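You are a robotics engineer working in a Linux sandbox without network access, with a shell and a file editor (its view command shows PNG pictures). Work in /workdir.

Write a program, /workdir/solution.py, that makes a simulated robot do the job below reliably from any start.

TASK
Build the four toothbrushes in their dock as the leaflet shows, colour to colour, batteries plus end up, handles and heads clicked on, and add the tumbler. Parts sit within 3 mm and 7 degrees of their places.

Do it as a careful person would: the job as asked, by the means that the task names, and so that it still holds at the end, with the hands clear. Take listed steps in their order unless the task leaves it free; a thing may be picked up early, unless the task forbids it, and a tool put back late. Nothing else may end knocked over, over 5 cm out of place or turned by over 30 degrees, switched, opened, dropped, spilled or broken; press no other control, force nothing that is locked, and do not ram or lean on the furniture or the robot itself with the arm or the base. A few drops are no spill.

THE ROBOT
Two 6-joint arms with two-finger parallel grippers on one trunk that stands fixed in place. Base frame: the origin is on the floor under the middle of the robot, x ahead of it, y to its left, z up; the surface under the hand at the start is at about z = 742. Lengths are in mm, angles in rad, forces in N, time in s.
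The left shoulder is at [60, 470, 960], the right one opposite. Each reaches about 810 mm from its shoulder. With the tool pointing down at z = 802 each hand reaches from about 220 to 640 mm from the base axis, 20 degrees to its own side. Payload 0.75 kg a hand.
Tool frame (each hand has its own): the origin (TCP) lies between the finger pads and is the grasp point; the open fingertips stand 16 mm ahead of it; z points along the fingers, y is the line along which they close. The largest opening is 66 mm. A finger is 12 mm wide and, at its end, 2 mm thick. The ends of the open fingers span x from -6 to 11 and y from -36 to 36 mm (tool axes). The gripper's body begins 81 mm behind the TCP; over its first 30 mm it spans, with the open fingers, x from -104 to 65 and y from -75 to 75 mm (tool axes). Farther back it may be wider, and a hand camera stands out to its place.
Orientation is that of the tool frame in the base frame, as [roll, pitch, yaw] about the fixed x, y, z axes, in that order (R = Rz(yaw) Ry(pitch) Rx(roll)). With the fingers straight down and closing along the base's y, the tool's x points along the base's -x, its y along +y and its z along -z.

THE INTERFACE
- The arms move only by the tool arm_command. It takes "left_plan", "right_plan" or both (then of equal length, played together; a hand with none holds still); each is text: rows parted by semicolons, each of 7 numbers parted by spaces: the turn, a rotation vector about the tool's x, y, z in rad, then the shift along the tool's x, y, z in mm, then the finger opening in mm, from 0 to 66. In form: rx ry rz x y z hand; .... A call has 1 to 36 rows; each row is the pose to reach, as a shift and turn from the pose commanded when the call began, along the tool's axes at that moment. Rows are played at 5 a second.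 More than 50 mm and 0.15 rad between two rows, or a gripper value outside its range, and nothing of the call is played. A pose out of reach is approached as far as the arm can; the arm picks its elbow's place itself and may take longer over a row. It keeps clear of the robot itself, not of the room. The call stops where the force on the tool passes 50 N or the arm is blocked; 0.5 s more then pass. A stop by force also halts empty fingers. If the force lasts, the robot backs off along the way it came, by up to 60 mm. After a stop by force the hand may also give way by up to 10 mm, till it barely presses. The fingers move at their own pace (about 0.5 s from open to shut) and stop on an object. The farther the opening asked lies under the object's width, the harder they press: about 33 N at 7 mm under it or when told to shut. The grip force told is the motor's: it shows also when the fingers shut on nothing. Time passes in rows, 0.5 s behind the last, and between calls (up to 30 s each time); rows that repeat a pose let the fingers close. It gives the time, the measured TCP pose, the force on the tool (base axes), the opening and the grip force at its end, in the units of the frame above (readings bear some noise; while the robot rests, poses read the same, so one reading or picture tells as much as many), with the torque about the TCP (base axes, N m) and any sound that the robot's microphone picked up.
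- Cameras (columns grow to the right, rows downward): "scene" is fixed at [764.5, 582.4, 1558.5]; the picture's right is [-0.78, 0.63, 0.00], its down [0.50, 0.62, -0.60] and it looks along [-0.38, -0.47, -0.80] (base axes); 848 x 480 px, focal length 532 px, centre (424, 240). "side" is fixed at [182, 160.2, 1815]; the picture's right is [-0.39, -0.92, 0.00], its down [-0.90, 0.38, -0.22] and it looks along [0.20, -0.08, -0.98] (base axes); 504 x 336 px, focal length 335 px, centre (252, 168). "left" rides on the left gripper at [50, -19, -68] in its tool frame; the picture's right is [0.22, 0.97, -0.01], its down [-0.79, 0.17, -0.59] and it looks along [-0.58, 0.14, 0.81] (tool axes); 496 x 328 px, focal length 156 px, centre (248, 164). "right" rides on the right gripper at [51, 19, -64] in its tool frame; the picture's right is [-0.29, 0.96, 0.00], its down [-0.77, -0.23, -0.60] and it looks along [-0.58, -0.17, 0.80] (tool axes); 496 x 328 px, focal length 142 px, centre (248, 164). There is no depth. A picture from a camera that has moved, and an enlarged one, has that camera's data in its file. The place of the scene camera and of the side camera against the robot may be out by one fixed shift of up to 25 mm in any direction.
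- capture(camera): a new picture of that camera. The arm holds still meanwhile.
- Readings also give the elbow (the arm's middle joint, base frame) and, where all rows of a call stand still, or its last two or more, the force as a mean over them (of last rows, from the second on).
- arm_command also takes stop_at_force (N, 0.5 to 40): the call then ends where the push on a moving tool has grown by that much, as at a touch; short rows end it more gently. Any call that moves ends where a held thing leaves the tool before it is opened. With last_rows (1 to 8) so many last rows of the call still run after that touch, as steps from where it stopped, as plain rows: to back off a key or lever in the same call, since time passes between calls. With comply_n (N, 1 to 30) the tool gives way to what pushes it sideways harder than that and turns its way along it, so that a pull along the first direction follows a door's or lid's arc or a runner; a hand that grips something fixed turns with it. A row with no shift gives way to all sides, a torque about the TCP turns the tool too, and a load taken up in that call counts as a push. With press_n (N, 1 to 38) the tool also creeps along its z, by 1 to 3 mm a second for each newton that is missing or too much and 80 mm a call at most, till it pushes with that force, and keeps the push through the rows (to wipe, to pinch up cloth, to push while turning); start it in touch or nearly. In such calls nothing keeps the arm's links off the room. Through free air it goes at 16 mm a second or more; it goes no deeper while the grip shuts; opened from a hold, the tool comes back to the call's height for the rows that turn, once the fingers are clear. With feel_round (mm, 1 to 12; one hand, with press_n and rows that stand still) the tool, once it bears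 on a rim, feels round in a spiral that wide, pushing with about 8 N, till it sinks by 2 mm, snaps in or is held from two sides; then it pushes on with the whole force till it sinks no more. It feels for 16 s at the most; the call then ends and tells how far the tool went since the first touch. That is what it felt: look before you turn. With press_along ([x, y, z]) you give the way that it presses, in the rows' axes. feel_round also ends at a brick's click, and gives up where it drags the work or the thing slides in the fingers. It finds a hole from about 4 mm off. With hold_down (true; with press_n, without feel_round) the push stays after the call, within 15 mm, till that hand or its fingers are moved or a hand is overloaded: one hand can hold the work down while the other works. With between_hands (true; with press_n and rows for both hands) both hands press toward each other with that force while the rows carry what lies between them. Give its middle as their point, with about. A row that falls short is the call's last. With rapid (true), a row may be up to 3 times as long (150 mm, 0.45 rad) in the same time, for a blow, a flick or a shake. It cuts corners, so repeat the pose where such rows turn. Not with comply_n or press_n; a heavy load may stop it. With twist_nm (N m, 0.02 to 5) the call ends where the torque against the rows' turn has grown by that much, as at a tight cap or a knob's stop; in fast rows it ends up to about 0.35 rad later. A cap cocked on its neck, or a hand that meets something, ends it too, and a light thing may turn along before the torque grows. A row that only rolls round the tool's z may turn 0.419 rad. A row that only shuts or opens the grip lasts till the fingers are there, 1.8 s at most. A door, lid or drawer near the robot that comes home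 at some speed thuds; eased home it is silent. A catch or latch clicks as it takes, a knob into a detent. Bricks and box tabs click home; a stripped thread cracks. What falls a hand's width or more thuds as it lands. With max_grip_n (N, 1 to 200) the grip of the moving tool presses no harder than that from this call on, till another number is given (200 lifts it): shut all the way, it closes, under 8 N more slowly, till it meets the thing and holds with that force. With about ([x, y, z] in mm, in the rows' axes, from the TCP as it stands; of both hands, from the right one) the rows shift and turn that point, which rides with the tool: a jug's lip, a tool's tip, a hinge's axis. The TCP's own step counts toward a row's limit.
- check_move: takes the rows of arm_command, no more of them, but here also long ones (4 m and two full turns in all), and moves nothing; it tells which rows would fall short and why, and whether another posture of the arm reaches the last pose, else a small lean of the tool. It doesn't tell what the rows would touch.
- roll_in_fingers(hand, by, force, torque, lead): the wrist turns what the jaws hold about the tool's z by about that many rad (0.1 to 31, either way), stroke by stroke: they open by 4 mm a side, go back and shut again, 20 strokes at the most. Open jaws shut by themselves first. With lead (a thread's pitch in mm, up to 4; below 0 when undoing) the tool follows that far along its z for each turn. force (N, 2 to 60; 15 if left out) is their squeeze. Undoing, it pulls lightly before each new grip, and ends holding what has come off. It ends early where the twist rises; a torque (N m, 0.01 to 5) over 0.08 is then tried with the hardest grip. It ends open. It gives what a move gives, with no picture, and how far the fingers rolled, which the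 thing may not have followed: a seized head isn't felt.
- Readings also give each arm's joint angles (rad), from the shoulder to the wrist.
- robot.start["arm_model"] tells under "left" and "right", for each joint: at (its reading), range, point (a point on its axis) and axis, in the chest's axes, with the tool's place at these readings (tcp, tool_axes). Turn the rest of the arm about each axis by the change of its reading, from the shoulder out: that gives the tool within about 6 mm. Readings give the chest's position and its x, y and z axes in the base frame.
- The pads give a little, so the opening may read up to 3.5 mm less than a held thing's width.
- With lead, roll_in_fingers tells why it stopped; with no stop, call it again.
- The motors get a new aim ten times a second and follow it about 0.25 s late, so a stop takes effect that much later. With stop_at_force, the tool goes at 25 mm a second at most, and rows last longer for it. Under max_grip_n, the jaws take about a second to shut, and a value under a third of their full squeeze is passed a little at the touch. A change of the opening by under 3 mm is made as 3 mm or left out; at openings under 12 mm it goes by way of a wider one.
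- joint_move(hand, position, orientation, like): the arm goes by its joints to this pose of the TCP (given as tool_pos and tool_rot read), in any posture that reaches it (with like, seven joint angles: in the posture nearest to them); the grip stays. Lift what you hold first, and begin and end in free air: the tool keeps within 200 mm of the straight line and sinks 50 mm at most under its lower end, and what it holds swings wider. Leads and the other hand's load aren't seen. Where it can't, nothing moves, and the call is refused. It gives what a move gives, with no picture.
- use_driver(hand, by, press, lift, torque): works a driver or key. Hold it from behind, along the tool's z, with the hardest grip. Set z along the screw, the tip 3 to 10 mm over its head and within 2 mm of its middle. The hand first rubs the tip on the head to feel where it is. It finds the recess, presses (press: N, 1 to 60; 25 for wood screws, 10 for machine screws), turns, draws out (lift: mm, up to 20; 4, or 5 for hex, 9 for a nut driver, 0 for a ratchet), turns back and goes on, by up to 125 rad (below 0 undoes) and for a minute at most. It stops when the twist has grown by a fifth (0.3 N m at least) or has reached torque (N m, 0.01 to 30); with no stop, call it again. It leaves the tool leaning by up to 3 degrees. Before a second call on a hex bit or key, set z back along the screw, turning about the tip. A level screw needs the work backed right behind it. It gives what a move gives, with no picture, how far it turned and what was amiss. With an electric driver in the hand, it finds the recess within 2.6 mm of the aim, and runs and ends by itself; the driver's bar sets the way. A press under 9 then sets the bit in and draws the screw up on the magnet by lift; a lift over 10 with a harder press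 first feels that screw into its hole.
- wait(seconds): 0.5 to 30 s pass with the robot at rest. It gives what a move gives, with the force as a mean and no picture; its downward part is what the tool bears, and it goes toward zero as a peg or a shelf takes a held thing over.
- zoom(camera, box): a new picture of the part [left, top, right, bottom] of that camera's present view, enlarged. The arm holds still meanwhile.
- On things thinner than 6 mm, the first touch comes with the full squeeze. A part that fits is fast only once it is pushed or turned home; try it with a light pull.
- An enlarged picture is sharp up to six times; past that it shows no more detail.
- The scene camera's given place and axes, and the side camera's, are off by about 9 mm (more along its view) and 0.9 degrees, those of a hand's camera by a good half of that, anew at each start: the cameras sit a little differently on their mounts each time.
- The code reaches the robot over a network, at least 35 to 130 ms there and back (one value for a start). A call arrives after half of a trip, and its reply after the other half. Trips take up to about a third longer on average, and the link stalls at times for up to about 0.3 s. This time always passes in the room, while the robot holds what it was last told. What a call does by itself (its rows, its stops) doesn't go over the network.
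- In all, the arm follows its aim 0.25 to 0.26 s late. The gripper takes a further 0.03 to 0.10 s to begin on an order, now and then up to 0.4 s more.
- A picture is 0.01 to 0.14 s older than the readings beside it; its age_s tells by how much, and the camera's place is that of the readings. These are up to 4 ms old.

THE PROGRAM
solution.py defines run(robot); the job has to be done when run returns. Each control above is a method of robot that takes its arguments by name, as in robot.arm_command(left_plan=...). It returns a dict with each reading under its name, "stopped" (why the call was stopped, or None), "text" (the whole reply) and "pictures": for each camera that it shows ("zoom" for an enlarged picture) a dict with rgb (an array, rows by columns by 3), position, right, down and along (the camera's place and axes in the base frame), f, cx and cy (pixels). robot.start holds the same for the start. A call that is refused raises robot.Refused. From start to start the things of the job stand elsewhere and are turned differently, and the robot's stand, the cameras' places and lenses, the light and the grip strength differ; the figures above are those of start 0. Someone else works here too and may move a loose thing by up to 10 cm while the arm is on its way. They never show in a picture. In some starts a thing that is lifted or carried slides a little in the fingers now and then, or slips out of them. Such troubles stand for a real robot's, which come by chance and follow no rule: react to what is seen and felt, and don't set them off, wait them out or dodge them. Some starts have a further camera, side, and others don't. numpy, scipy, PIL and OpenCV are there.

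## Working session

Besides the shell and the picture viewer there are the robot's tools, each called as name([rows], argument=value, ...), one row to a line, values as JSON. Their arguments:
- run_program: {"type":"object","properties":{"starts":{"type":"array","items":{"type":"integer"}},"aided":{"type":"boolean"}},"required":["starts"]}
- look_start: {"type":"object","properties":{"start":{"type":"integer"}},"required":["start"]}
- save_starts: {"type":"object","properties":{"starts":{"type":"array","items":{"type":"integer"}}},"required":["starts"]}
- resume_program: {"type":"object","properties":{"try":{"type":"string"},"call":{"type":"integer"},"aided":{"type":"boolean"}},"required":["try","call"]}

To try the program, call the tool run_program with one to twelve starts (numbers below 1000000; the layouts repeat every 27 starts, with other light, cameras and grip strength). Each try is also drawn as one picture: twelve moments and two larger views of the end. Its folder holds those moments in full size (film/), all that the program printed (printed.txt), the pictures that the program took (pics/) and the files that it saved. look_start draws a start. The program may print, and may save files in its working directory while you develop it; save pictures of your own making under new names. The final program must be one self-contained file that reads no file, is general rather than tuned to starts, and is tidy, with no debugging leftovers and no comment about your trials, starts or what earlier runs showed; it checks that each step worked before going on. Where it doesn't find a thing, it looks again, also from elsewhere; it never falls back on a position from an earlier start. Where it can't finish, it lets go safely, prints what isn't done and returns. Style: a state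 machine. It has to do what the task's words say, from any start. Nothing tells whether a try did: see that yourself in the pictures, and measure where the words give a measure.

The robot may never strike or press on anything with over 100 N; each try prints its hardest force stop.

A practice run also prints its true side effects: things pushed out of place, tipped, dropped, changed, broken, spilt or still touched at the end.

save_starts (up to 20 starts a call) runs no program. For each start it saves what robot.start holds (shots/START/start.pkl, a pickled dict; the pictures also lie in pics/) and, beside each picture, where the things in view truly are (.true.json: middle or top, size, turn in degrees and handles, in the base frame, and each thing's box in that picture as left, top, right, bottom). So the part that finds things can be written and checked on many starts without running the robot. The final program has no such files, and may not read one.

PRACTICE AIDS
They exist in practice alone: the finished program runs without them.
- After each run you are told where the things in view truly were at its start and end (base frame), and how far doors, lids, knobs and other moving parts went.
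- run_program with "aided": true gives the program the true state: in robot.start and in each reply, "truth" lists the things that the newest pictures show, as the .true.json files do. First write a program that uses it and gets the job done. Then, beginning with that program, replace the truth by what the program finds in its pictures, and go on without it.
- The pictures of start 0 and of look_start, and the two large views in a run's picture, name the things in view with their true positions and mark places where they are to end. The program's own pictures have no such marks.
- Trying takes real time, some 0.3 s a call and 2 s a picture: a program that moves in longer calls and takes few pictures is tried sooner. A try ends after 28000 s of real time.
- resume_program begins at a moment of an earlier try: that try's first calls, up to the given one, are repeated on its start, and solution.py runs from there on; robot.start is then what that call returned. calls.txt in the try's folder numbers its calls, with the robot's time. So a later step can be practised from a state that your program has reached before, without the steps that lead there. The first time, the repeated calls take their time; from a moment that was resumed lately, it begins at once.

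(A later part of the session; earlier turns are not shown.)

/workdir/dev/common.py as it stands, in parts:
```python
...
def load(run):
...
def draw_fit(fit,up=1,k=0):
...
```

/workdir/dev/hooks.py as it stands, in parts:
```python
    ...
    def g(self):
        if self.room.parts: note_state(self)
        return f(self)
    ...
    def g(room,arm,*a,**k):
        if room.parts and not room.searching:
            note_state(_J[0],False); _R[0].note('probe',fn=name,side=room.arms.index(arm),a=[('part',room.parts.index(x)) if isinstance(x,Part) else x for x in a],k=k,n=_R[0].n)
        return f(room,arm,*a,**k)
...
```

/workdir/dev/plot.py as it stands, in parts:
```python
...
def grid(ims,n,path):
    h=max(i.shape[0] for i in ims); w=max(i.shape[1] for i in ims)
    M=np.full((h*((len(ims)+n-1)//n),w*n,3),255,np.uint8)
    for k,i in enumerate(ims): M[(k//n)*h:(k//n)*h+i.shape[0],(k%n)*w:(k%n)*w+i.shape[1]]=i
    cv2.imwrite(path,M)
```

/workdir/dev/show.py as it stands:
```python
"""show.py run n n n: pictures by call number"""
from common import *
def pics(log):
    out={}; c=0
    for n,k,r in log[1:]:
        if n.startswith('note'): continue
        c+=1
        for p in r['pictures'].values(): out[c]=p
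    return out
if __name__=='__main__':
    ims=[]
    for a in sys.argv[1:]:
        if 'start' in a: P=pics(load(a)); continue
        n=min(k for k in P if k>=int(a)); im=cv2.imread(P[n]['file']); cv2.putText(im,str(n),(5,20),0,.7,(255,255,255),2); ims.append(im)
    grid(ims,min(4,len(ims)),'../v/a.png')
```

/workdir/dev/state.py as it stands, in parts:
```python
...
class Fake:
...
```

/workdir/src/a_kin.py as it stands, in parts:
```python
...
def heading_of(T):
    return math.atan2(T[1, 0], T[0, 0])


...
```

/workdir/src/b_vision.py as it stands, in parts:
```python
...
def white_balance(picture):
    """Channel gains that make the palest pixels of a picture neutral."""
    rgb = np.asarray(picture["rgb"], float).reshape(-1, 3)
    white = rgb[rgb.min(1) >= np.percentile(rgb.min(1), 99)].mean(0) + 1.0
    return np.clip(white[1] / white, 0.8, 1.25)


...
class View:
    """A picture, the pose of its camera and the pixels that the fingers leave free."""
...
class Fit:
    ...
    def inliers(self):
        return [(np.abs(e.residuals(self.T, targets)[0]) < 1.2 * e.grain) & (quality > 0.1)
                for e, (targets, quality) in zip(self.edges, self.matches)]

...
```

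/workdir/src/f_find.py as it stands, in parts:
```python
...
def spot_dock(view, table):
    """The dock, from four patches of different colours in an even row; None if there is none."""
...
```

run_program(starts=[13,29,31,32,33,34,35,36,37,38,39,40], aided=true)

```text
start 13: the program ran to its end; ended at 1222 s after 819 calls; force stops 0; side effects: none; picture: runs/017_start13/film.png
truly, at the start (base frame, mm): toothbrush dock middle [460.0, 63.0, 755.0], turned -83.0 degrees; orange battery barrel middle [338.0, 291.0, 760.0], turned -152.0 degrees; battery middle [379.0, 264.0, 763.0], turned 2.0 degrees; green battery barrel middle [544.0, 548.0, 760.0], turned 117.0 degrees; battery middle [380.0, 424.0, 763.0], turned 67.0 degrees; purple battery barrel middle [420.0, 512.0, 760.0], turned 145.0 degrees; battery middle [555.0, 201.0, 763.0], turned 170.0 degrees; blue battery barrel middle [657.0, 434.0, 760.0], turned 6.0 degrees; battery middle [304.0, 405.0, 763.0], turned 86.0 degrees; rinsing tumbler middle [607.0, 150.0, 776.0], turned -114.0 degrees; orange motor handle middle [641.0, -13.0, 749.0], turned -15.0 degrees; orange brush head middle [415.0, -216.0, 787.0], turned -104.0 degrees; green motor handle middle [598.0, -232.0, 749.0], turned 39.0 degrees; green brush head middle [454.0, -190.0, 787.0], turned -112.0 degrees; purple motor handle middle [548.0, -432.0, 749.0], turned -103.0 degrees; purple brush head middle [386.0, -303.0, 787.0], turned -109.0 degrees
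truly, at the end (base frame, mm): toothbrush dock middle [460.0, 63.0, 755.0], turned -83.0 degrees; orange battery barrel middle [447.0, 175.0, 776.0], turned -164.0 degrees; battery middle [465.0, 16.0, 787.0], turned -82.0 degrees; green battery barrel middle [453.0, 122.0, 776.0], turned 44.0 degrees; battery middle [453.0, 122.0, 787.0], turned 3.0 degrees; purple battery barrel middle [459.0, 69.0, 776.0], turned 179.0 degrees; battery middle [459.0, 69.0, 787.0], turned 148.0 degrees; blue battery barrel middle [465.0, 16.0, 776.0], turned -61.0 degrees; battery middle [447.0, 175.0, 787.0], turned -49.0 degrees; rinsing tumbler middle [472.0, -45.0, 792.0], turned -178.0 degrees; orange motor handle middle [447.0, 175.0, 840.0], turned 108.0 degrees; orange brush head middle [445.0, 175.0, 907.0], turned -84.0 degrees; green motor handle middle [453.0, 122.0, 840.0], turned -131.0 degrees; green brush head middle [451.0, 122.0, 908.0], turned -84.0 degrees; purple motor handle middle [459.0, 69.0, 840.0], turned -161.0 degrees; purple brush head middle [457.0, 69.0, 907.0], turned -82.0 degrees
All four toothbrushes and the tumbler are in the dock.

start 29: the program ran to its end; ended at 1314 s after 872 calls; force stops 0; side effects: none; picture: runs/017_start29/film.png
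truly, at the start (base frame, mm): toothbrush dock middle [402.0, 121.0, 755.0], turned -170.0 degrees; orange battery barrel middle [226.0, 470.0, 759.0], turned -132.0 degrees; battery middle [202.0, 571.0, 762.0], turned 111.0 degrees; green battery barrel middle [565.0, 477.0, 759.0], turned 7.0 degrees; battery middle [548.0, 214.0, 762.0], turned 160.0 degrees; purple battery barrel middle [401.0, 263.0, 759.0], turned 73.0 degrees; battery middle [283.0, 296.0, 762.0], turned 58.0 degrees; blue battery barrel middle [448.0, 200.0, 759.0], turned 47.0 degrees; battery middle [257.0, 180.0, 762.0], turned -126.0 degrees; rinsing tumbler middle [280.0, 346.0, 774.0], turned -166.0 degrees; orange motor handle middle [464.0, -130.0, 749.0], turned 6.0 degrees; orange brush head middle [314.0, -191.0, 784.0], turned -92.0 degrees; green motor handle middle [535.0, 4.0, 750.0], turned -3.0 degrees; green brush head middle [317.0, -89.0, 784.0], turned -92.0 degrees; purple motor handle middle [480.0, 261.0, 750.0], turned 128.0 degrees; purple brush head middle [315.0, -140.0, 784.0], turned -92.0 degrees
truly, at the end (base frame, mm): toothbrush dock middle [458.0, 117.0, 755.0], turned -167.0 degrees; orange battery barrel middle [557.0, 140.0, 774.0], turned 11.0 degrees; battery middle [557.0, 141.0, 784.0], turned -47.0 degrees; green battery barrel middle [511.0, 129.0, 774.0], turned 84.0 degrees; battery middle [510.0, 128.0, 784.0], turned 160.0 degrees; purple battery barrel middle [464.0, 119.0, 774.0], turned 162.0 degrees; battery middle [464.0, 118.0, 784.0], turned -57.0 degrees; blue battery barrel middle [416.0, 108.0, 774.0], turned 74.0 degrees; battery middle [417.0, 107.0, 784.0], turned -76.0 degrees; rinsing tumbler middle [362.0, 95.0, 788.0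], turned 14.0 degrees; orange motor handle middle [557.0, 140.0, 831.0], turned 179.0 degrees; orange brush head middle [557.0, 142.0, 892.0], turned -166.0 degrees; green motor handle middle [511.0, 129.0, 831.0], turned 2.0 degrees; green brush head middle [510.0, 131.0, 892.0], turned -169.0 degrees; purple motor handle middle [464.0, 119.0, 831.0], turned 77.0 degrees; purple brush head middle [464.0, 120.0, 893.0], turned -167.0 degrees
Setback: the dock does not look as it did
Setback: no hand can bring the green handle to its place
Setback: the right arm stopped: stopped in row 5 (right hand): the held thing left the tool; the commanded pose is now the measured one
Setback: the right arm stopped: stopped in row 17 (right hand): the held thing left the tool; the commanded pose is now the measured one
Setback: the left arm stopped: stopped in row 12 (left hand): the held thing left the tool; the commanded pose is now the measured one
Setback: the left arm stopped: stopped in row 7 (left hand): the held thing left the tool; the commanded pose is now the measured one
All four toothbrushes and the tumbler are in the dock.

start 31: the program ran to its end; ended at 1011 s after 737 calls; force stops 0; side effects: none; picture: runs/017_start31/film.png
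truly, at the start (base frame, mm): toothbrush dock middle [359.0, -80.0, 761.0], turned -100.0 degrees; orange battery barrel middle [448.0, 338.0, 766.0], turned -82.0 degrees; battery middle [363.0, 281.0, 770.0], turned -9.0 degrees; green battery barrel middle [467.0, -106.0, 766.0], turned -118.0 degrees; battery middle [444.0, 279.0, 770.0], turned 168.0 degrees; purple battery barrel middle [555.0, 122.0, 766.0], turned -79.0 degrees; battery middle [524.0, -67.0, 770.0], turned 21.0 degrees; blue battery barrel middle [596.0, 311.0, 766.0], turned 102.0 degrees; battery middle [356.0, 246.0, 770.0], turned 174.0 degrees; rinsing tumbler middle [440.0, -209.0, 783.0], turned 89.0 degrees; orange motor handle middle [494.0, -322.0, 755.0], turned 1.0 degrees; orange brush head middle [231.0, -319.0, 794.0], turned -95.0 degrees; green motor handle middle [406.0, -444.0, 755.0], turned -136.0 degrees; green brush head middle [262.0, -410.0, 794.0], turned -45.0 degrees; purple motor handle middle [457.0, -1.0, 755.0], turned 28.0 degrees; purple brush head middle [236.0, -360.0, 794.0], turned -88.0 degrees
truly, at the end (base frame, mm): toothbrush dock middle [358.0, -80.0, 761.0], turned -100.0 degrees; orange battery barrel middle [379.0, 35.0, 784.0], turned -96.0 degrees; battery middle [379.0, 36.0, 796.0], turned -98.0 degrees; green battery barrel middle [369.0, -19.0, 784.0], turned -79.0 degrees; battery middle [359.0, -74.0, 796.0], turned 73.0 degrees; purple battery barrel middle [359.0, -74.0, 784.0], turned -113.0 degrees; battery middle [349.0, -129.0, 796.0], turned -5.0 degrees; blue battery barrel middle [349.0, -129.0, 784.0], turned 140.0 degrees; battery middle [369.0, -19.0, 796.0], turned 41.0 degrees; rinsing tumbler middle [338.0, -192.0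, 800.0], turned 41.0 degrees; orange motor handle middle [379.0, 35.0, 850.0], turned -178.0 degrees; orange brush head middle [377.0, 36.0, 921.0], turned -98.0 degrees; green motor handle middle [369.0, -19.0, 850.0], turned 174.0 degrees; green brush head middle [367.0, -19.0, 921.0], turned -99.0 degrees; purple motor handle middle [359.0, -74.0, 850.0], turned 137.0 degrees; purple brush head middle [357.0, -74.0, 921.0], turned -101.0 degrees
All four toothbrushes and the tumbler are in the dock.

start 32: the program ran to its end; ended at 1059 s after 792 calls; force stops 0; side effects: none; picture: runs/017_start32/film.png
truly, at the start (base frame, mm): toothbrush dock middle [337.0, -2.0, 763.0], turned -73.0 degrees; orange battery barrel middle [299.0, 183.0, 768.0], turned -32.0 degrees; battery middle [528.0, 183.0, 771.0], turned 156.0 degrees; green battery barrel middle [446.0, 140.0, 768.0], turned -13.0 degrees; battery middle [311.0, 286.0, 771.0], turned -34.0 degrees; purple battery barrel middle [366.0, 238.0, 768.0], turned 133.0 degrees; battery middle [450.0, 53.0, 771.0], turned -12.0 degrees; blue battery barrel middle [380.0, 437.0, 768.0], turned 145.0 degrees; battery middle [271.0, 346.0, 771.0], turned 92.0 degrees; rinsing tumbler middle [497.0, 120.0, 783.0], turned 38.0 degrees; orange motor handle middle [576.0, -30.0, 757.0], turned 123.0 degrees; orange brush head middle [396.0, -288.0, 794.0], turned -100.0 degrees; green motor handle middle [550.0, -119.0, 757.0], turned -166.0 degrees; green brush head middle [436.0, -253.0, 794.0], turned -117.0 degrees; purple motor handle middle [469.0, -85.0, 757.0], turned 136.0 degrees; purple brush head middle [395.0, -336.0, 794.0], turned -95.0 degrees
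truly, at the end (base frame, mm): toothbrush dock middle [336.0, 0.0, 763.0], turned -73.0 degrees; orange battery barrel middle [304.0, 105.0, 783.0], turned -40.0 degrees; battery middle [350.0, -44.0, 795.0], turned -178.0 degrees; green battery barrel middle [319.0, 56.0, 783.0], turned -50.0 degrees; battery middle [320.0, 56.0, 795.0], turned -48.0 degrees; purple battery barrel middle [334.0, 5.0, 783.0], turned 54.0 degrees; battery middle [333.0, 6.0, 795.0], turned -41.0 degrees; blue battery barrel middle [349.0, -44.0, 783.0], turned 178.0 degrees; battery middle [304.0, 105.0, 795.0], turned -28.0 degrees; rinsing tumbler middle [366.0, -102.0, 799.0], turned 111.0 degrees; orange motor handle middle [304.0, 105.0, 845.0], turned 58.0 degrees; orange brush head middle [302.0, 104.0, 911.0], turned -71.0 degrees; green motor handle middle [319.0, 56.0, 845.0], turned -166.0 degrees; green brush head middle [317.0, 55.0, 911.0], turned -71.0 degrees; purple motor handle middle [334.0, 5.0, 845.0], turned -62.0 degrees; purple brush head middle [332.0, 5.0, 911.0], turned -71.0 degrees
All four toothbrushes and the tumbler are in the dock.

start 33: the program ran to its end; ended at 1041 s after 745 calls; force stops 0; side effects: none; picture: runs/017_start33/film.png
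truly, at the start (base frame, mm): toothbrush dock middle [346.0, 33.0, 751.0], turned 94.0 degrees; orange battery barrel middle [472.0, 169.0, 757.0], turned 42.0 degrees; battery middle [306.0, 459.0, 760.0], turned 177.0 degrees; green battery barrel middle [578.0, 261.0, 757.0], turned 171.0 degrees; battery middle [521.0, 169.0, 760.0], turned 79.0 degrees; purple battery barrel middle [235.0, 270.0, 757.0], turned 90.0 degrees; battery middle [500.0, 120.0, 760.0], turned 62.0 degrees; blue battery barrel middle [526.0, 359.0, 757.0], turned 4.0 degrees; battery middle [618.0, 369.0, 760.0], turned -163.0 degrees; rinsing tumbler middle [407.0, 277.0, 773.0], turned -90.0 degrees; orange motor handle middle [640.0, -329.0, 746.0], turned 58.0 degrees; orange brush head middle [367.0, -299.0, 783.0], turned -53.0 degrees; green motor handle middle [464.0, -198.0, 746.0], turned 14.0 degrees; green brush head middle [312.0, -223.0, 783.0], turned -53.0 degrees; purple motor handle middle [442.0, 38.0, 746.0], turned -154.0 degrees; purple brush head middle [340.0, -261.0, 783.0], turned -53.0 degrees
truly, at the end (base frame, mm): toothbrush dock middle [346.0, 33.0, 751.0], turned 94.0 degrees; orange battery barrel middle [355.0, -84.0, 774.0], turned -71.0 degrees; battery middle [355.0, -84.0, 786.0], turned -150.0 degrees; green battery barrel middle [350.0, -30.0, 774.0], turned 135.0 degrees; battery middle [347.0, 26.0, 786.0], turned 66.0 degrees; purple battery barrel middle [347.0, 26.0, 774.0], turned -169.0 degrees; battery middle [342.0, 82.0, 786.0], turned 31.0 degrees; blue battery barrel middle [342.0, 81.0, 774.0], turned -49.0 degrees; battery middle [350.0, -30.0, 786.0], turned 163.0 degrees; rinsing tumbler middle [338.0, 146.0, 790.0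], turned 61.0 degrees; orange motor handle middle [355.0, -84.0, 840.0], turned -37.0 degrees; orange brush head middle [357.0, -84.0, 911.0], turned 95.0 degrees; green motor handle middle [350.0, -30.0, 840.0], turned -45.0 degrees; green brush head middle [352.0, -29.0, 911.0], turned 93.0 degrees; purple motor handle middle [347.0, 26.0, 840.0], turned -156.0 degrees; purple brush head middle [349.0, 26.0, 911.0], turned 92.0 degrees
All four toothbrushes and the tumbler are in the dock.

start 34: the program ran to its end; ended at 1231 s after 892 calls; force stops 0; side effects: none; picture: runs/017_start34/film.png
truly, at the start (base frame, mm): toothbrush dock middle [411.0, -27.0, 757.0], turned 29.0 degrees; orange battery barrel middle [356.0, 478.0, 762.0], turned 169.0 degrees; battery middle [487.0, 132.0, 765.0], turned -157.0 degrees; green battery barrel middle [584.0, 447.0, 762.0], turned 23.0 degrees; battery middle [486.0, 255.0, 765.0], turned 116.0 degrees; purple battery barrel middle [235.0, 174.0, 762.0], turned -67.0 degrees; battery middle [442.0, 131.0, 765.0], turned -165.0 degrees; blue battery barrel middle [279.0, 393.0, 762.0], turned 39.0 degrees; battery middle [512.0, 368.0, 765.0], turned 161.0 degrees; rinsing tumbler middle [356.0, 208.0, 777.0], turned 34.0 degrees; orange motor handle middle [427.0, -364.0, 751.0], turned 157.0 degrees; orange brush head middle [274.0, -277.0, 788.0], turned -81.0 degrees; green motor handle middle [568.0, -267.0, 751.0], turned -30.0 degrees; green brush head middle [265.0, -378.0, 788.0], turned -83.0 degrees; purple motor handle middle [290.0, 98.0, 751.0], turned -88.0 degrees; purple brush head middle [265.0, -336.0, 788.0], turned -95.0 degrees
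truly, at the end (base frame, mm): toothbrush dock middle [411.0, -26.0, 757.0], turned 28.0 degrees; orange battery barrel middle [313.0, -78.0, 778.0], turned -5.0 degrees; battery middle [451.0, -5.0, 789.0], turned -152.0 degrees; green battery barrel middle [359.0, -54.0, 778.0], turned 16.0 degrees; battery middle [359.0, -55.0, 789.0], turned 103.0 degrees; purple battery barrel middle [406.0, -29.0, 778.0], turned -9.0 degrees; battery middle [405.0, -30.0, 789.0], turned 127.0 degrees; blue battery barrel middle [452.0, -5.0, 778.0], turned 98.0 degrees; battery middle [313.0, -79.0, 789.0], turned 131.0 degrees; rinsing tumbler middle [497.0, 299.0, 777.0], turned -76.0 degrees; orange motor handle middle [313.0, -78.0, 840.0], turned -13.0 degrees; orange brush head middle [313.0, -77.0, 906.0], turned -153.0 degrees; green motor handle middle [359.0, -54.0, 840.0], turned -51.0 degrees; green brush head middle [358.0, -53.0, 906.0], turned -153.0 degrees; purple motor handle middle [406.0, -29.0, 840.0], turned 85.0 degrees; purple brush head middle [405.0, -28.0, 907.0], turned -151.0 degrees
Setback: the dock does not look as it did
Setback: the dock does not look as it did
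Setback: the dock does not look as it did
Setback: the dock does not look as it did
Setback: the dock does not look as it did
Setback: the dock does not look as it did
Setback: the dock does not look as it did
Setback: the dock does not look as it did
Setback: the dock does not look as it did
Setback: the dock does not look as it did
Setback: the dock does not look as it did
Setback: the dock does not look as it did
Not done: tumbler

start 35: the program ran to its end; ended at 2539 s after 1689 calls; force stops 0; side effects: none; picture: runs/017_start35/film.png
truly, at the start (base frame, mm): toothbrush dock middle [302.0, 23.0, 766.0], turned -95.0 degrees; orange battery barrel middle [223.0, 282.0, 771.0], turned 174.0 degrees; battery middle [261.0, 476.0, 774.0], turned -3.0 degrees; green battery barrel middle [510.0, 254.0, 771.0], turned 92.0 degrees; battery middle [406.0, 160.0, 774.0], turned 21.0 degrees; purple battery barrel middle [392.0, 510.0, 771.0], turned 73.0 degrees; battery middle [480.0, 127.0, 774.0], turned -158.0 degrees; blue battery barrel middle [459.0, 171.0, 771.0], turned 68.0 degrees; battery middle [335.0, 261.0, 774.0], turned -146.0 degrees; rinsing tumbler middle [555.0, -33.0, 786.0], turned -174.0 degrees; orange motor handle middle [429.0, 35.0, 761.0], turned 53.0 degrees; orange brush head middle [238.0, -276.0, 796.0], turned -110.0 degrees; green motor handle middle [466.0, -99.0, 761.0], turned -128.0 degrees; green brush head middle [262.0, -227.0, 796.0], turned -66.0 degrees; purple motor handle middle [361.0, -309.0, 761.0], turned 59.0 degrees; purple brush head middle [228.0, -329.0, 796.0], turned -121.0 degrees
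truly, at the end (base frame, mm): toothbrush dock middle [302.0, 23.0, 766.0], turned -95.0 degrees; orange battery barrel middle [313.0, 129.0, 786.0], turned -102.0 degrees; battery middle [303.0, 30.0, 797.0], turned -22.0 degrees; purple battery barrel middle [303.0, 30.0, 786.0], turned 30.0 degrees; battery middle [307.0, 80.0, 797.0], turned -173.0 degrees; blue battery barrel middle [298.0, -21.0, 786.0], turned 85.0 degrees; rinsing tumbler middle [293.0, -79.0, 801.0], turned -71.0 degrees; orange motor handle middle [313.0, 129.0, 846.0], turned 50.0 degrees; green motor handle middle [308.0, 80.0, 846.0], turned -157.0 degrees; green brush head middle [306.0, 80.0, 911.0], turned -94.0 degrees; purple motor handle middle [303.0, 30.0, 846.0], turned -84.0 degrees; blue motor handle middle [298.0, -21.0, 846.0], turned -24.0 degrees; battery block middle [425.0, 386.0, 759.0], turned -127.0 degrees; peg board middle [249.0, -254.0, 762.0], turned -93.0 degrees
Setback: the blue barrel is no longer where it was
Setback: the blue barrel is not seen where it was
Setback: the orange head is not to be found
Setback: the orange head is not to be found
Setback: the orange head is not to be found
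Not done: orange head

start 36: the program ran to its end; ended at 1077 s after 780 calls; force stops 0; side effects: none; picture: runs/017_start36/film.png
truly, at the start (base frame, mm): toothbrush dock middle [335.0, -19.0, 761.0], turned -97.0 degrees; orange battery barrel middle [667.0, 251.0, 766.0], turned -43.0 degrees; battery middle [443.0, 462.0, 769.0], turned 70.0 degrees; green battery barrel middle [320.0, 321.0, 766.0], turned 130.0 degrees; battery middle [336.0, 470.0, 769.0], turned 93.0 degrees; purple battery barrel middle [420.0, 168.0, 766.0], turned 2.0 degrees; battery middle [543.0, 212.0, 769.0], turned -76.0 degrees; blue battery barrel middle [500.0, 199.0, 766.0], turned 42.0 degrees; battery middle [297.0, 210.0, 769.0], turned -112.0 degrees; rinsing tumbler middle [519.0, 39.0, 781.0], turned -122.0 degrees; orange motor handle middle [480.0, -311.0, 756.0], turned -108.0 degrees; orange brush head middle [222.0, -270.0, 792.0], turned -73.0 degrees; green motor handle middle [346.0, -418.0, 756.0], turned -145.0 degrees; green brush head middle [257.0, -364.0, 792.0], turned -67.0 degrees; purple motor handle middle [453.0, -47.0, 756.0], turned 57.0 degrees; purple brush head middle [221.0, -213.0, 792.0], turned -83.0 degrees
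truly, at the end (base frame, mm): toothbrush dock middle [335.0, -19.0, 761.0], turned -97.0 degrees; orange battery barrel middle [349.0, 86.0, 781.0], turned -129.0 degrees; battery middle [343.0, 37.0, 792.0], turned -26.0 degrees; green battery barrel middle [342.0, 37.0, 781.0], turned 36.0 degrees; battery middle [349.0, 86.0, 792.0], turned -63.0 degrees; purple battery barrel middle [336.0, -13.0, 781.0], turned -51.0 degrees; battery middle [336.0, -13.0, 792.0], turned -120.0 degrees; blue battery barrel middle [329.0, -63.0, 781.0], turned -16.0 degrees; battery middle [329.0, -63.0, 792.0], turned 149.0 degrees; rinsing tumbler middle [322.0, -121.0, 796.0], turned -42.0 degrees; orange motor handle middle [349.0, 86.0, 841.0], turned -162.0 degrees; orange brush head middle [347.0, 86.0, 904.0], turned -97.0 degrees; green motor handle middle [342.0, 37.0, 841.0], turned 176.0 degrees; green brush head middle [341.0, 37.0, 904.0], turned -97.0 degrees; purple motor handle middle [336.0, -13.0, 841.0], turned 65.0 degrees; purple brush head middle [334.0, -13.0, 904.0], turned -97.0 degrees
Setback: the green barrel is no longer where it was
Setback: the green barrel is not seen where it was
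All four toothbrushes and the tumbler are in the dock.

start 37: the program ran to its end; ended at 1237 s after 856 calls; force stops 0; side effects: none; picture: runs/017_start37/film.png
truly, at the start (base frame, mm): toothbrush dock middle [375.0, -112.0, 752.0], turned -82.0 degrees; orange battery barrel middle [234.0, 390.0, 758.0], turned 137.0 degrees; battery middle [262.0, 208.0, 761.0], turned -31.0 degrees; green battery barrel middle [520.0, 150.0, 758.0], turned 138.0 degrees; battery middle [577.0, 346.0, 761.0], turned -4.0 degrees; purple battery barrel middle [291.0, 94.0, 758.0], turned 76.0 degrees; battery middle [412.0, 251.0, 761.0], turned 99.0 degrees; blue battery barrel middle [337.0, 328.0, 758.0], turned -90.0 degrees; battery middle [365.0, 247.0, 761.0], turned -69.0 degrees; rinsing tumbler middle [533.0, 17.0, 774.0], turned -9.0 degrees; orange motor handle middle [547.0, -212.0, 747.0], turned -95.0 degrees; orange brush head middle [304.0, -431.0, 784.0], turned -130.0 degrees; green motor handle middle [506.0, -390.0, 747.0], turned 89.0 degrees; green brush head middle [361.0, -368.0, 784.0], turned -128.0 degrees; purple motor handle middle [533.0, -112.0, 747.0], turned -94.0 degrees; purple brush head middle [279.0, -449.0, 784.0], turned -122.0 degrees
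truly, at the end (base frame, mm): toothbrush dock middle [375.0, -112.0, 752.0], turned -82.0 degrees; orange battery barrel middle [360.0, 2.0, 774.0], turned 171.0 degrees; battery middle [383.0, -160.0, 786.0], turned 27.0 degrees; green battery barrel middle [367.0, -52.0, 774.0], turned 96.0 degrees; battery middle [360.0, 1.0, 786.0], turned -50.0 degrees; purple battery barrel middle [375.0, -106.0, 774.0], turned 110.0 degrees; battery middle [367.0, -53.0, 786.0], turned -140.0 degrees; blue battery barrel middle [383.0, -160.0, 774.0], turned -16.0 degrees; battery middle [375.0, -106.0, 786.0], turned -148.0 degrees; rinsing tumbler middle [390.0, -223.0, 791.0], turned 53.0 degrees; orange motor handle middle [360.0, 2.0, 839.0], turned -175.0 degrees; orange brush head middle [358.0, 2.0, 909.0], turned -81.0 degrees; green motor handle middle [367.0, -52.0, 839.0], turned 163.0 degrees; green brush head middle [365.0, -53.0, 909.0], turned -83.0 degrees; purple motor handle middle [375.0, -106.0, 839.0], turned 168.0 degrees; purple brush head middle [373.0, -106.0, 909.0], turned -83.0 degrees
Setback: the right arm stopped: stopped in row 7 (right hand): the held thing left the tool; the commanded pose is now the measured one
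Setback: the purple handle does not sit in the fingers as it should
Setback: the purple handle does not sit in the fingers as it should
Setback: the purple handle does not sit in the fingers as it should
Setback: the purple handle does not sit in the fingers as it should
All four toothbrushes and the tumbler are in the dock.

start 38: the program ran to its end; ended at 2088 s after 1459 calls; force stops 0; side effects: none; picture: runs/017_start38/film.png
truly, at the start (base frame, mm): toothbrush dock middle [328.0, -20.0, 758.0], turned 82.0 degrees; orange battery barrel middle [330.0, 256.0, 764.0], turned 172.0 degrees; battery middle [495.0, 55.0, 767.0], turned 132.0 degrees; green battery barrel middle [355.0, 175.0, 764.0], turned -36.0 degrees; battery middle [522.0, 174.0, 767.0], turned -93.0 degrees; purple battery barrel middle [389.0, 482.0, 764.0], turned -66.0 degrees; battery middle [246.0, 355.0, 767.0], turned 173.0 degrees; blue battery barrel middle [501.0, 474.0, 764.0], turned 116.0 degrees; battery middle [294.0, 303.0, 767.0], turned 174.0 degrees; rinsing tumbler middle [547.0, -73.0, 780.0], turned -136.0 degrees; orange motor handle middle [585.0, -428.0, 753.0], turned -151.0 degrees; orange brush head middle [283.0, -396.0, 790.0], turned -90.0 degrees; green motor handle middle [515.0, -254.0, 753.0], turned -29.0 degrees; green brush head middle [282.0, -306.0, 790.0], turned -90.0 degrees; purple motor handle middle [451.0, -407.0, 753.0], turned 171.0 degrees; purple brush head middle [282.0, -351.0, 790.0], turned -90.0 degrees
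truly, at the end (base frame, mm): toothbrush dock middle [328.0, -20.0, 758.0], turned 82.0 degrees; orange battery barrel middle [310.0, -135.0, 781.0], turned 22.0 degrees; battery middle [335.0, 28.0, 793.0], turned 107.0 degrees; green battery barrel middle [318.0, -81.0, 781.0], turned -13.0 degrees; battery middle [327.0, -26.0, 793.0], turned -121.0 degrees; purple battery barrel middle [327.0, -26.0, 781.0], turned 121.0 degrees; battery middle [310.0, -135.0, 793.0], turned -121.0 degrees; blue battery barrel middle [334.0, 28.0, 781.0], turned 83.0 degrees; battery middle [317.0, -81.0, 793.0], turned 35.0 degrees; rinsing tumbler middle [344.0, 92.0, 797.0], turned 153.0 degrees; orange motor handle middle [310.0, -135.0, 847.0], turned -35.0 degrees; orange brush head middle [282.0, -398.0, 790.0], turned -90.0 degrees; green motor handle middle [318.0, -81.0, 847.0], turned -35.0 degrees; green brush head middle [321.0, -81.0, 917.0], turned 81.0 degrees; purple motor handle middle [327.0, -26.0, 847.0], turned -50.0 degrees; purple brush head middle [329.0, -26.0, 917.0], turned 82.0 degrees
Setback: the orange head is not seen where it was
Setback: the orange head is not to be found
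Setback: the orange head is not to be found
Setback: the orange head is not to be found
Not done: orange head

start 39: the program ran to its end; ended at 1121 s after 748 calls; force stops 0; side effects: none; picture: runs/017_start39/film.png
truly, at the start (base frame, mm): toothbrush dock middle [395.0, -15.0, 758.0], turned -77.0 degrees; orange battery barrel middle [513.0, 226.0, 764.0], turned -179.0 degrees; battery middle [245.0, 63.0, 767.0], turned -174.0 degrees; green battery barrel middle [233.0, 108.0, 764.0], turned 74.0 degrees; battery middle [289.0, -35.0, 767.0], turned -123.0 degrees; purple battery barrel middle [457.0, 378.0, 764.0], turned 24.0 degrees; battery middle [278.0, 429.0, 767.0], turned -4.0 degrees; blue battery barrel middle [251.0, 376.0, 764.0], turned -58.0 degrees; battery middle [508.0, 342.0, 767.0], turned -162.0 degrees; rinsing tumbler middle [551.0, -22.0, 780.0], turned 104.0 degrees; orange motor handle middle [455.0, 99.0, 753.0], turned 19.0 degrees; orange brush head middle [310.0, -327.0, 791.0], turned -91.0 degrees; green motor handle middle [530.0, -169.0, 753.0], turned -139.0 degrees; green brush head middle [311.0, -226.0, 791.0], turned -91.0 degrees; purple motor handle middle [699.0, -327.0, 753.0], turned -140.0 degrees; purple brush head middle [310.0, -276.0, 791.0], turned -91.0 degrees
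truly, at the end (base frame, mm): toothbrush dock middle [395.0, -15.0, 758.0], turned -77.0 degrees; orange battery barrel middle [367.0, 100.0, 781.0], turned 107.0 degrees; battery middle [394.0, -9.0, 793.0], turned 149.0 degrees; green battery barrel middle [380.0, 45.0, 781.0], turned 107.0 degrees; battery middle [407.0, -63.0, 793.0], turned -120.0 degrees; purple battery barrel middle [393.0, -9.0, 781.0], turned 92.0 degrees; battery middle [367.0, 101.0, 793.0], turned 176.0 degrees; blue battery barrel middle [407.0, -63.0, 781.0], turned 13.0 degrees; battery middle [380.0, 45.0, 793.0], turned 117.0 degrees; rinsing tumbler middle [421.0, -128.0, 798.0], turned 131.0 degrees; orange motor handle middle [367.0, 100.0, 848.0], turned 70.0 degrees; orange brush head middle [365.0, 100.0, 919.0], turned -76.0 degrees; green motor handle middle [380.0, 45.0, 848.0], turned -140.0 degrees; green brush head middle [378.0, 45.0, 919.0], turned -76.0 degrees; purple motor handle middle [393.0, -9.0, 848.0], turned 151.0 degrees; purple brush head middle [391.0, -10.0, 919.0], turned -76.0 degrees
Setback: the orange barrel is no longer where it was
Setback: the orange barrel is not seen where it was
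All four toothbrushes and the tumbler are in the dock.

start 40: the program ran to its end; ended at 1262 s after 822 calls; force stops 0; side effects: none; picture: runs/017_start40/film.png
truly, at the start (base frame, mm): toothbrush dock middle [460.0, 63.0, 755.0], turned -83.0 degrees; orange battery barrel middle [338.0, 291.0, 760.0], turned -152.0 degrees; battery middle [379.0, 264.0, 763.0], turned 2.0 degrees; green battery barrel middle [544.0, 548.0, 760.0], turned 117.0 degrees; battery middle [380.0, 424.0, 763.0], turned 67.0 degrees; purple battery barrel middle [420.0, 512.0, 760.0], turned 145.0 degrees; battery middle [555.0, 201.0, 763.0], turned 170.0 degrees; blue battery barrel middle [657.0, 434.0, 760.0], turned 6.0 degrees; battery middle [304.0, 405.0, 763.0], turned 86.0 degrees; rinsing tumbler middle [607.0, 150.0, 776.0], turned -114.0 degrees; orange motor handle middle [641.0, -14.0, 749.0], turned -15.0 degrees; orange brush head middle [415.0, -216.0, 787.0], turned -104.0 degrees; green motor handle middle [598.0, -232.0, 749.0], turned 39.0 degrees; green brush head middle [454.0, -190.0, 787.0], turned -112.0 degrees; purple motor handle middle [548.0, -432.0, 749.0], turned -103.0 degrees; purple brush head middle [386.0, -303.0, 787.0], turned -109.0 degrees
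truly, at the end (base frame, mm): toothbrush dock middle [460.0, 63.0, 755.0], turned -83.0 degrees; orange battery barrel middle [447.0, 175.0, 776.0], turned -162.0 degrees; battery middle [460.0, 69.0, 787.0], turned 46.0 degrees; green battery barrel middle [453.0, 122.0, 776.0], turned 41.0 degrees; battery middle [447.0, 176.0, 787.0], turned 68.0 degrees; purple battery barrel middle [460.0, 69.0, 776.0], turned 12.0 degrees; battery middle [465.0, 15.0, 787.0], turned 112.0 degrees; blue battery barrel middle [465.0, 16.0, 776.0], turned -67.0 degrees; battery middle [453.0, 122.0, 787.0], turned 161.0 degrees; rinsing tumbler middle [473.0, -46.0, 792.0], turned -138.0 degrees; orange motor handle middle [447.0, 175.0, 840.0], turned 108.0 degrees; orange brush head middle [445.0, 175.0, 907.0], turned -85.0 degrees; green motor handle middle [453.0, 122.0, 840.0], turned -131.0 degrees; green brush head middle [451.0, 122.0, 907.0], turned -84.0 degrees; purple motor handle middle [460.0, 69.0, 840.0], turned -162.0 degrees; purple brush head middle [458.0, 69.0, 907.0], turned -83.0 degrees
All four toothbrushes and the tumbler are in the dock.
```

```bash
cd /workdir/dev && head -12 ../runs/017_start34/trace.txt | cut -c1-160; cat > an60.py <<'E'
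from state import *
import f_find
log=load(sys.argv[1]); S=Fake(log[0][2]).start
_F=f_find.Fit; ims=[]
class F(_F):
    n=0
    def __init__(s,*a,**k):
        _F.__init__(s,*a,**k); F.n+=1
        if F.n%2==0 and s.edges:
            e=s.edges[0]; g=s.inliers()[0]
            print('  ',round(s.share,2),s.count,s.T[:3,3].round(),np.degrees(heading_of(s.T)).round(),[(int(g[e.owner==k].sum()),int((e.owner==k).sum())) for k in range(6)]); ims.append(draw_fit(s))
f_find.Fit=F
for c in ('left','right'):
    p=S['pictures'][c]; print(c); d=spot_dock(View(p,balance=white_balance(p)),742)
grid(ims[:6],3,'../v/a.png')
E
python an60.py 017_start34; grep -n "orange head\|scan 0" ../runs/017_start35/trace.txt | cut -c1-190 | head -14;  grep -n "close orange head" ../runs/017_start38/trace.txt | cut -c1-190 | head
```

```text
[0] STATE find_dock None
[0] STATE calibrate None
[43] STATE look_around None
[55] scan 7 [269. 392. 760.] [('battery', 0.0)]
[55] scan 7 [356. 488. 760.] [('battery', 0.0)]
[55] scan 3 [266. 392. 760.] [('barrel', 0.87), ('handle', 0.03), ('head', 0.01)]
[56]   close blue barrel 0.98 125 0.98 [-0.02  0.01  0.07] -8.55
[56] scan 0 [359. 481. 760.] [('barrel', 0.88), ('handle', 0.0), ('head', 0.0)]
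[57]   close orange barrel 0.98 125 0.98 [ 0.03  0.4  -0.24] 0.60
[60] scan 0 [322. 680. 760.] [('handle', 0.02), ('head', 0.07)]
[60] scan 0 [350. 682. 760.] [('handle', 0.02), ('head', 0.0)]
[60] scan 0 [296. 678. 760.] [('handle', 0.0), ('head', 0.06)]
left
   0.83 156 [405. -38. 738.] 31.0 [(34, 36), (37, 38), (32, 33), (25, 29), (4, 16), (24, 37)]
   0.87 149 [351. -71. 740.] -149.0 [(24, 29), (30, 33), (36, 38), (33, 36), (0, 0), (26, 35)]
   0.82 155 [405. -38. 738.] 31.0 [(34, 36), (37, 38), (32, 33), (24, 29), (4, 17), (24, 37)]
   0.87 149 [351. -71. 740.] -149.0 [(24, 29), (30, 33), (36, 38), (33, 36), (0, 0), (26, 35)]
   0.83 156 [405. -38. 738.] 31.0 [(34, 36), (37, 38), (32, 33), (25, 29), (4, 16), (24, 37)]
   0.87 149 [351. -71. 740.] -149.0 [(24, 29), (30, 33), (36, 38), (33, 36), (0, 0), (26, 35)]
   0.82 157 [405. -38. 738.] 31.0 [(34, 36), (38, 39), (32, 33), (25, 29), (4, 17), (24, 37)]
   0.88 150 [351. -71. 740.] -149.0 [(25, 29), (30, 33), (36, 38), (33, 36), (0, 0), (26, 35)]
   0.82 157 [405. -38. 738.] 31.0 [(34, 36), (38, 39), (32, 33), (25, 29), (4, 17), (24, 37)]
   0.88 150 [351. -71. 740.] -149.0 [(24, 29), (30, 33), (37, 38), (33, 36), (0, 0), (26, 35)]
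   0.83 157 [405. -38. 738.] 31.0 [(34, 36), (38, 39), (32, 33), (25, 29), (4, 16), (24, 37)]
   0.87 148 [351. -71. 740.] -149.0 [(24, 29), (30, 33), (35, 38), (34, 36), (0, 0), (25, 35)]
right
   0.66 165 [414. -22. 744.] 31.0 [(37, 42), (34, 41), (36, 39), (12, 38), (0, 24), (46, 67)]
   0.65 174 [360. -56. 742.] -149.0 [(12, 36), (35, 40), (34, 40), (36, 42), (13, 37), (44, 72)]
   0.67 167 [414. -22. 744.] 31.0 [(37, 42), (36, 41), (36, 39), (12, 38), (0, 24), (46, 67)]
   0.65 173 [360. -56. 742.] -148.0 [(12, 36), (35, 40), (33, 40), (36, 41), (13, 37), (44, 72)]
   0.21 49 [ 295. -281.  747.] 83.0 [(4, 40), (3, 41), (17, 43), (6, 43), (6, 33), (13, 37)]
   0.28 64 [ 288. -349.  745.] -96.0 [(12, 43), (15, 42), (9, 39), (4, 36), (6, 35), (18, 37)]
23:[66] scan 0 [219. 283. 769.] [('barrel', 0.55), ('handle', 0.28), ('head', 0.27)]
41:[73] scan 0 [387. 332. 769.] [('handle', 0.0), ('head', 0.0)]
67:[81] scan 0 [423.  30. 769.] [('handle', 0.97), ('head', 0.01)]
97:[92] scan 0 [ 245. -281.  769.] [('head', 0.12)]
103:[97] scan 0 [ 246. -281.  769.] [('head', 0.15)]
113:[147] scan 0 [ 241. -282.  769.] [('head', 0.13)]
116:[153] scan 0 [ 247. -272.  769.] [('head', 0.08)]
117:[197] scan 0 [384. 330. 769.] [('head', 0.0)]
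118:[210] scan 0 [442. 404. 769.] [('head', 0.0)]
119:[210] scan 0 [414. 368. 769.] [('head', 0.0)]
120:[224] scan 0 [469. 445. 769.] [('head', 0.0)]
121:[231] scan 0 [ 245. -280.  769.] [('head', 0.1), ('head', 0.2), ('head', 0.08), ('head', 0.06)]
525:[817] STATE search orange head
526:[849] scan 0 [ 245. -281.  769.] [('head', 0.07), ('head', 0.06), ('head', 0.04), ('head', 0.05)]
51:[93]   close orange head 1.00 187 1.00 [-0.14 -0.15 -1.81] -88.46
379:[558]   close orange head 0.95 138 0.28 [ 0.48 -0.2   0.89] -88.45
437:[634]   close orange head 0.95 183 0.53 [-1.06 -1.79 -0.18] -89.72
438:[636]   close orange head 0.97 169 0.46 [-1.38 -1.44 -1.03] -88.43
439:[638]   close orange head 0.91 162 0.28 [-1.12 -1.8  -0.57] -89.91
445:[642]   close orange head 0.92 165 0.12 [-0.14 -0.05 -0.55] -88.75
446:[643]   close orange head 0.78 138 0.29 [ 1.55 -0.16  2.16] -80.24
456:[648]   close orange head 0.83 147 0.40 [-0.2   0.07 -0.29] -102.55
457:[649]   close orange head 0.99 181 0.46 [3.39 1.25 7.  ] -87.05
459:[650]   close orange head 0.42 93 0.00 [-0.61  1.32 -0.37] 5.16
```

View /workdir/v/a.png

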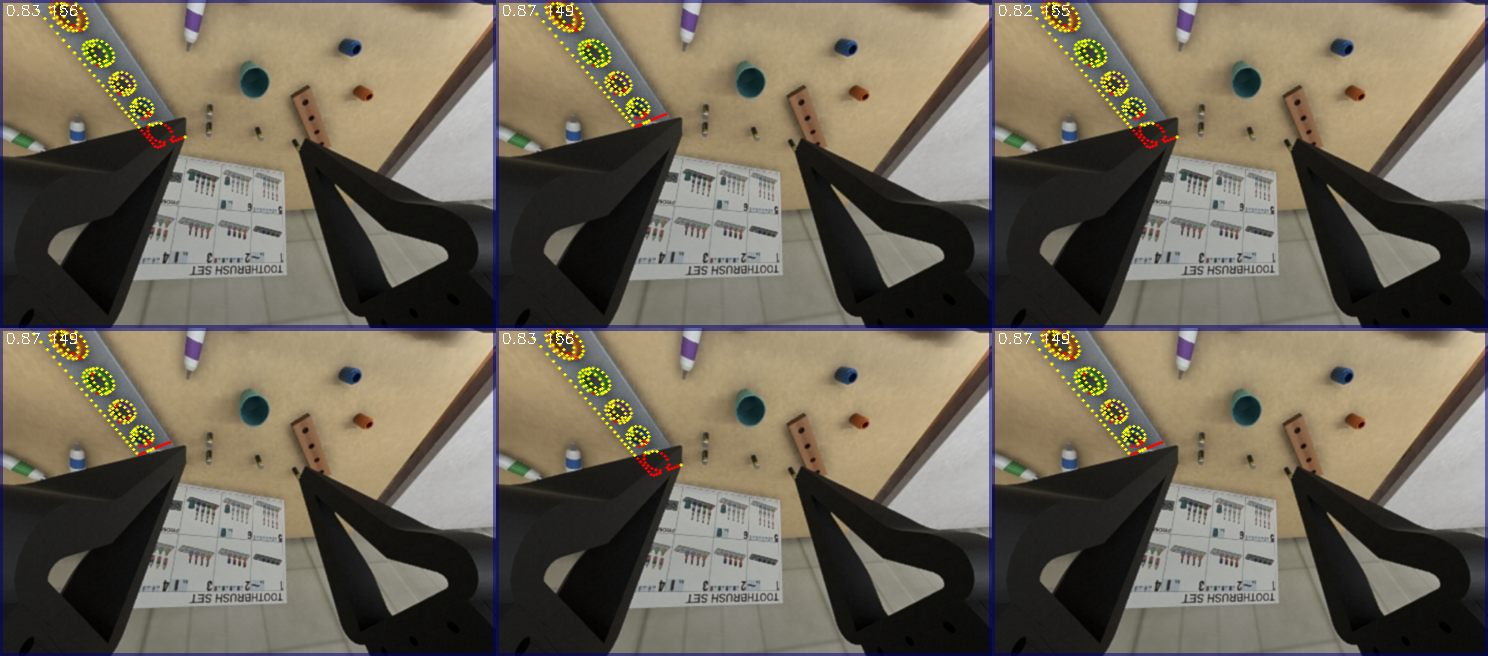

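```bash
cd /workdir/dev && python show.py 017_start35 92 97 147 153 017_start38 93 634 636 642
```

```text
(no output)
```

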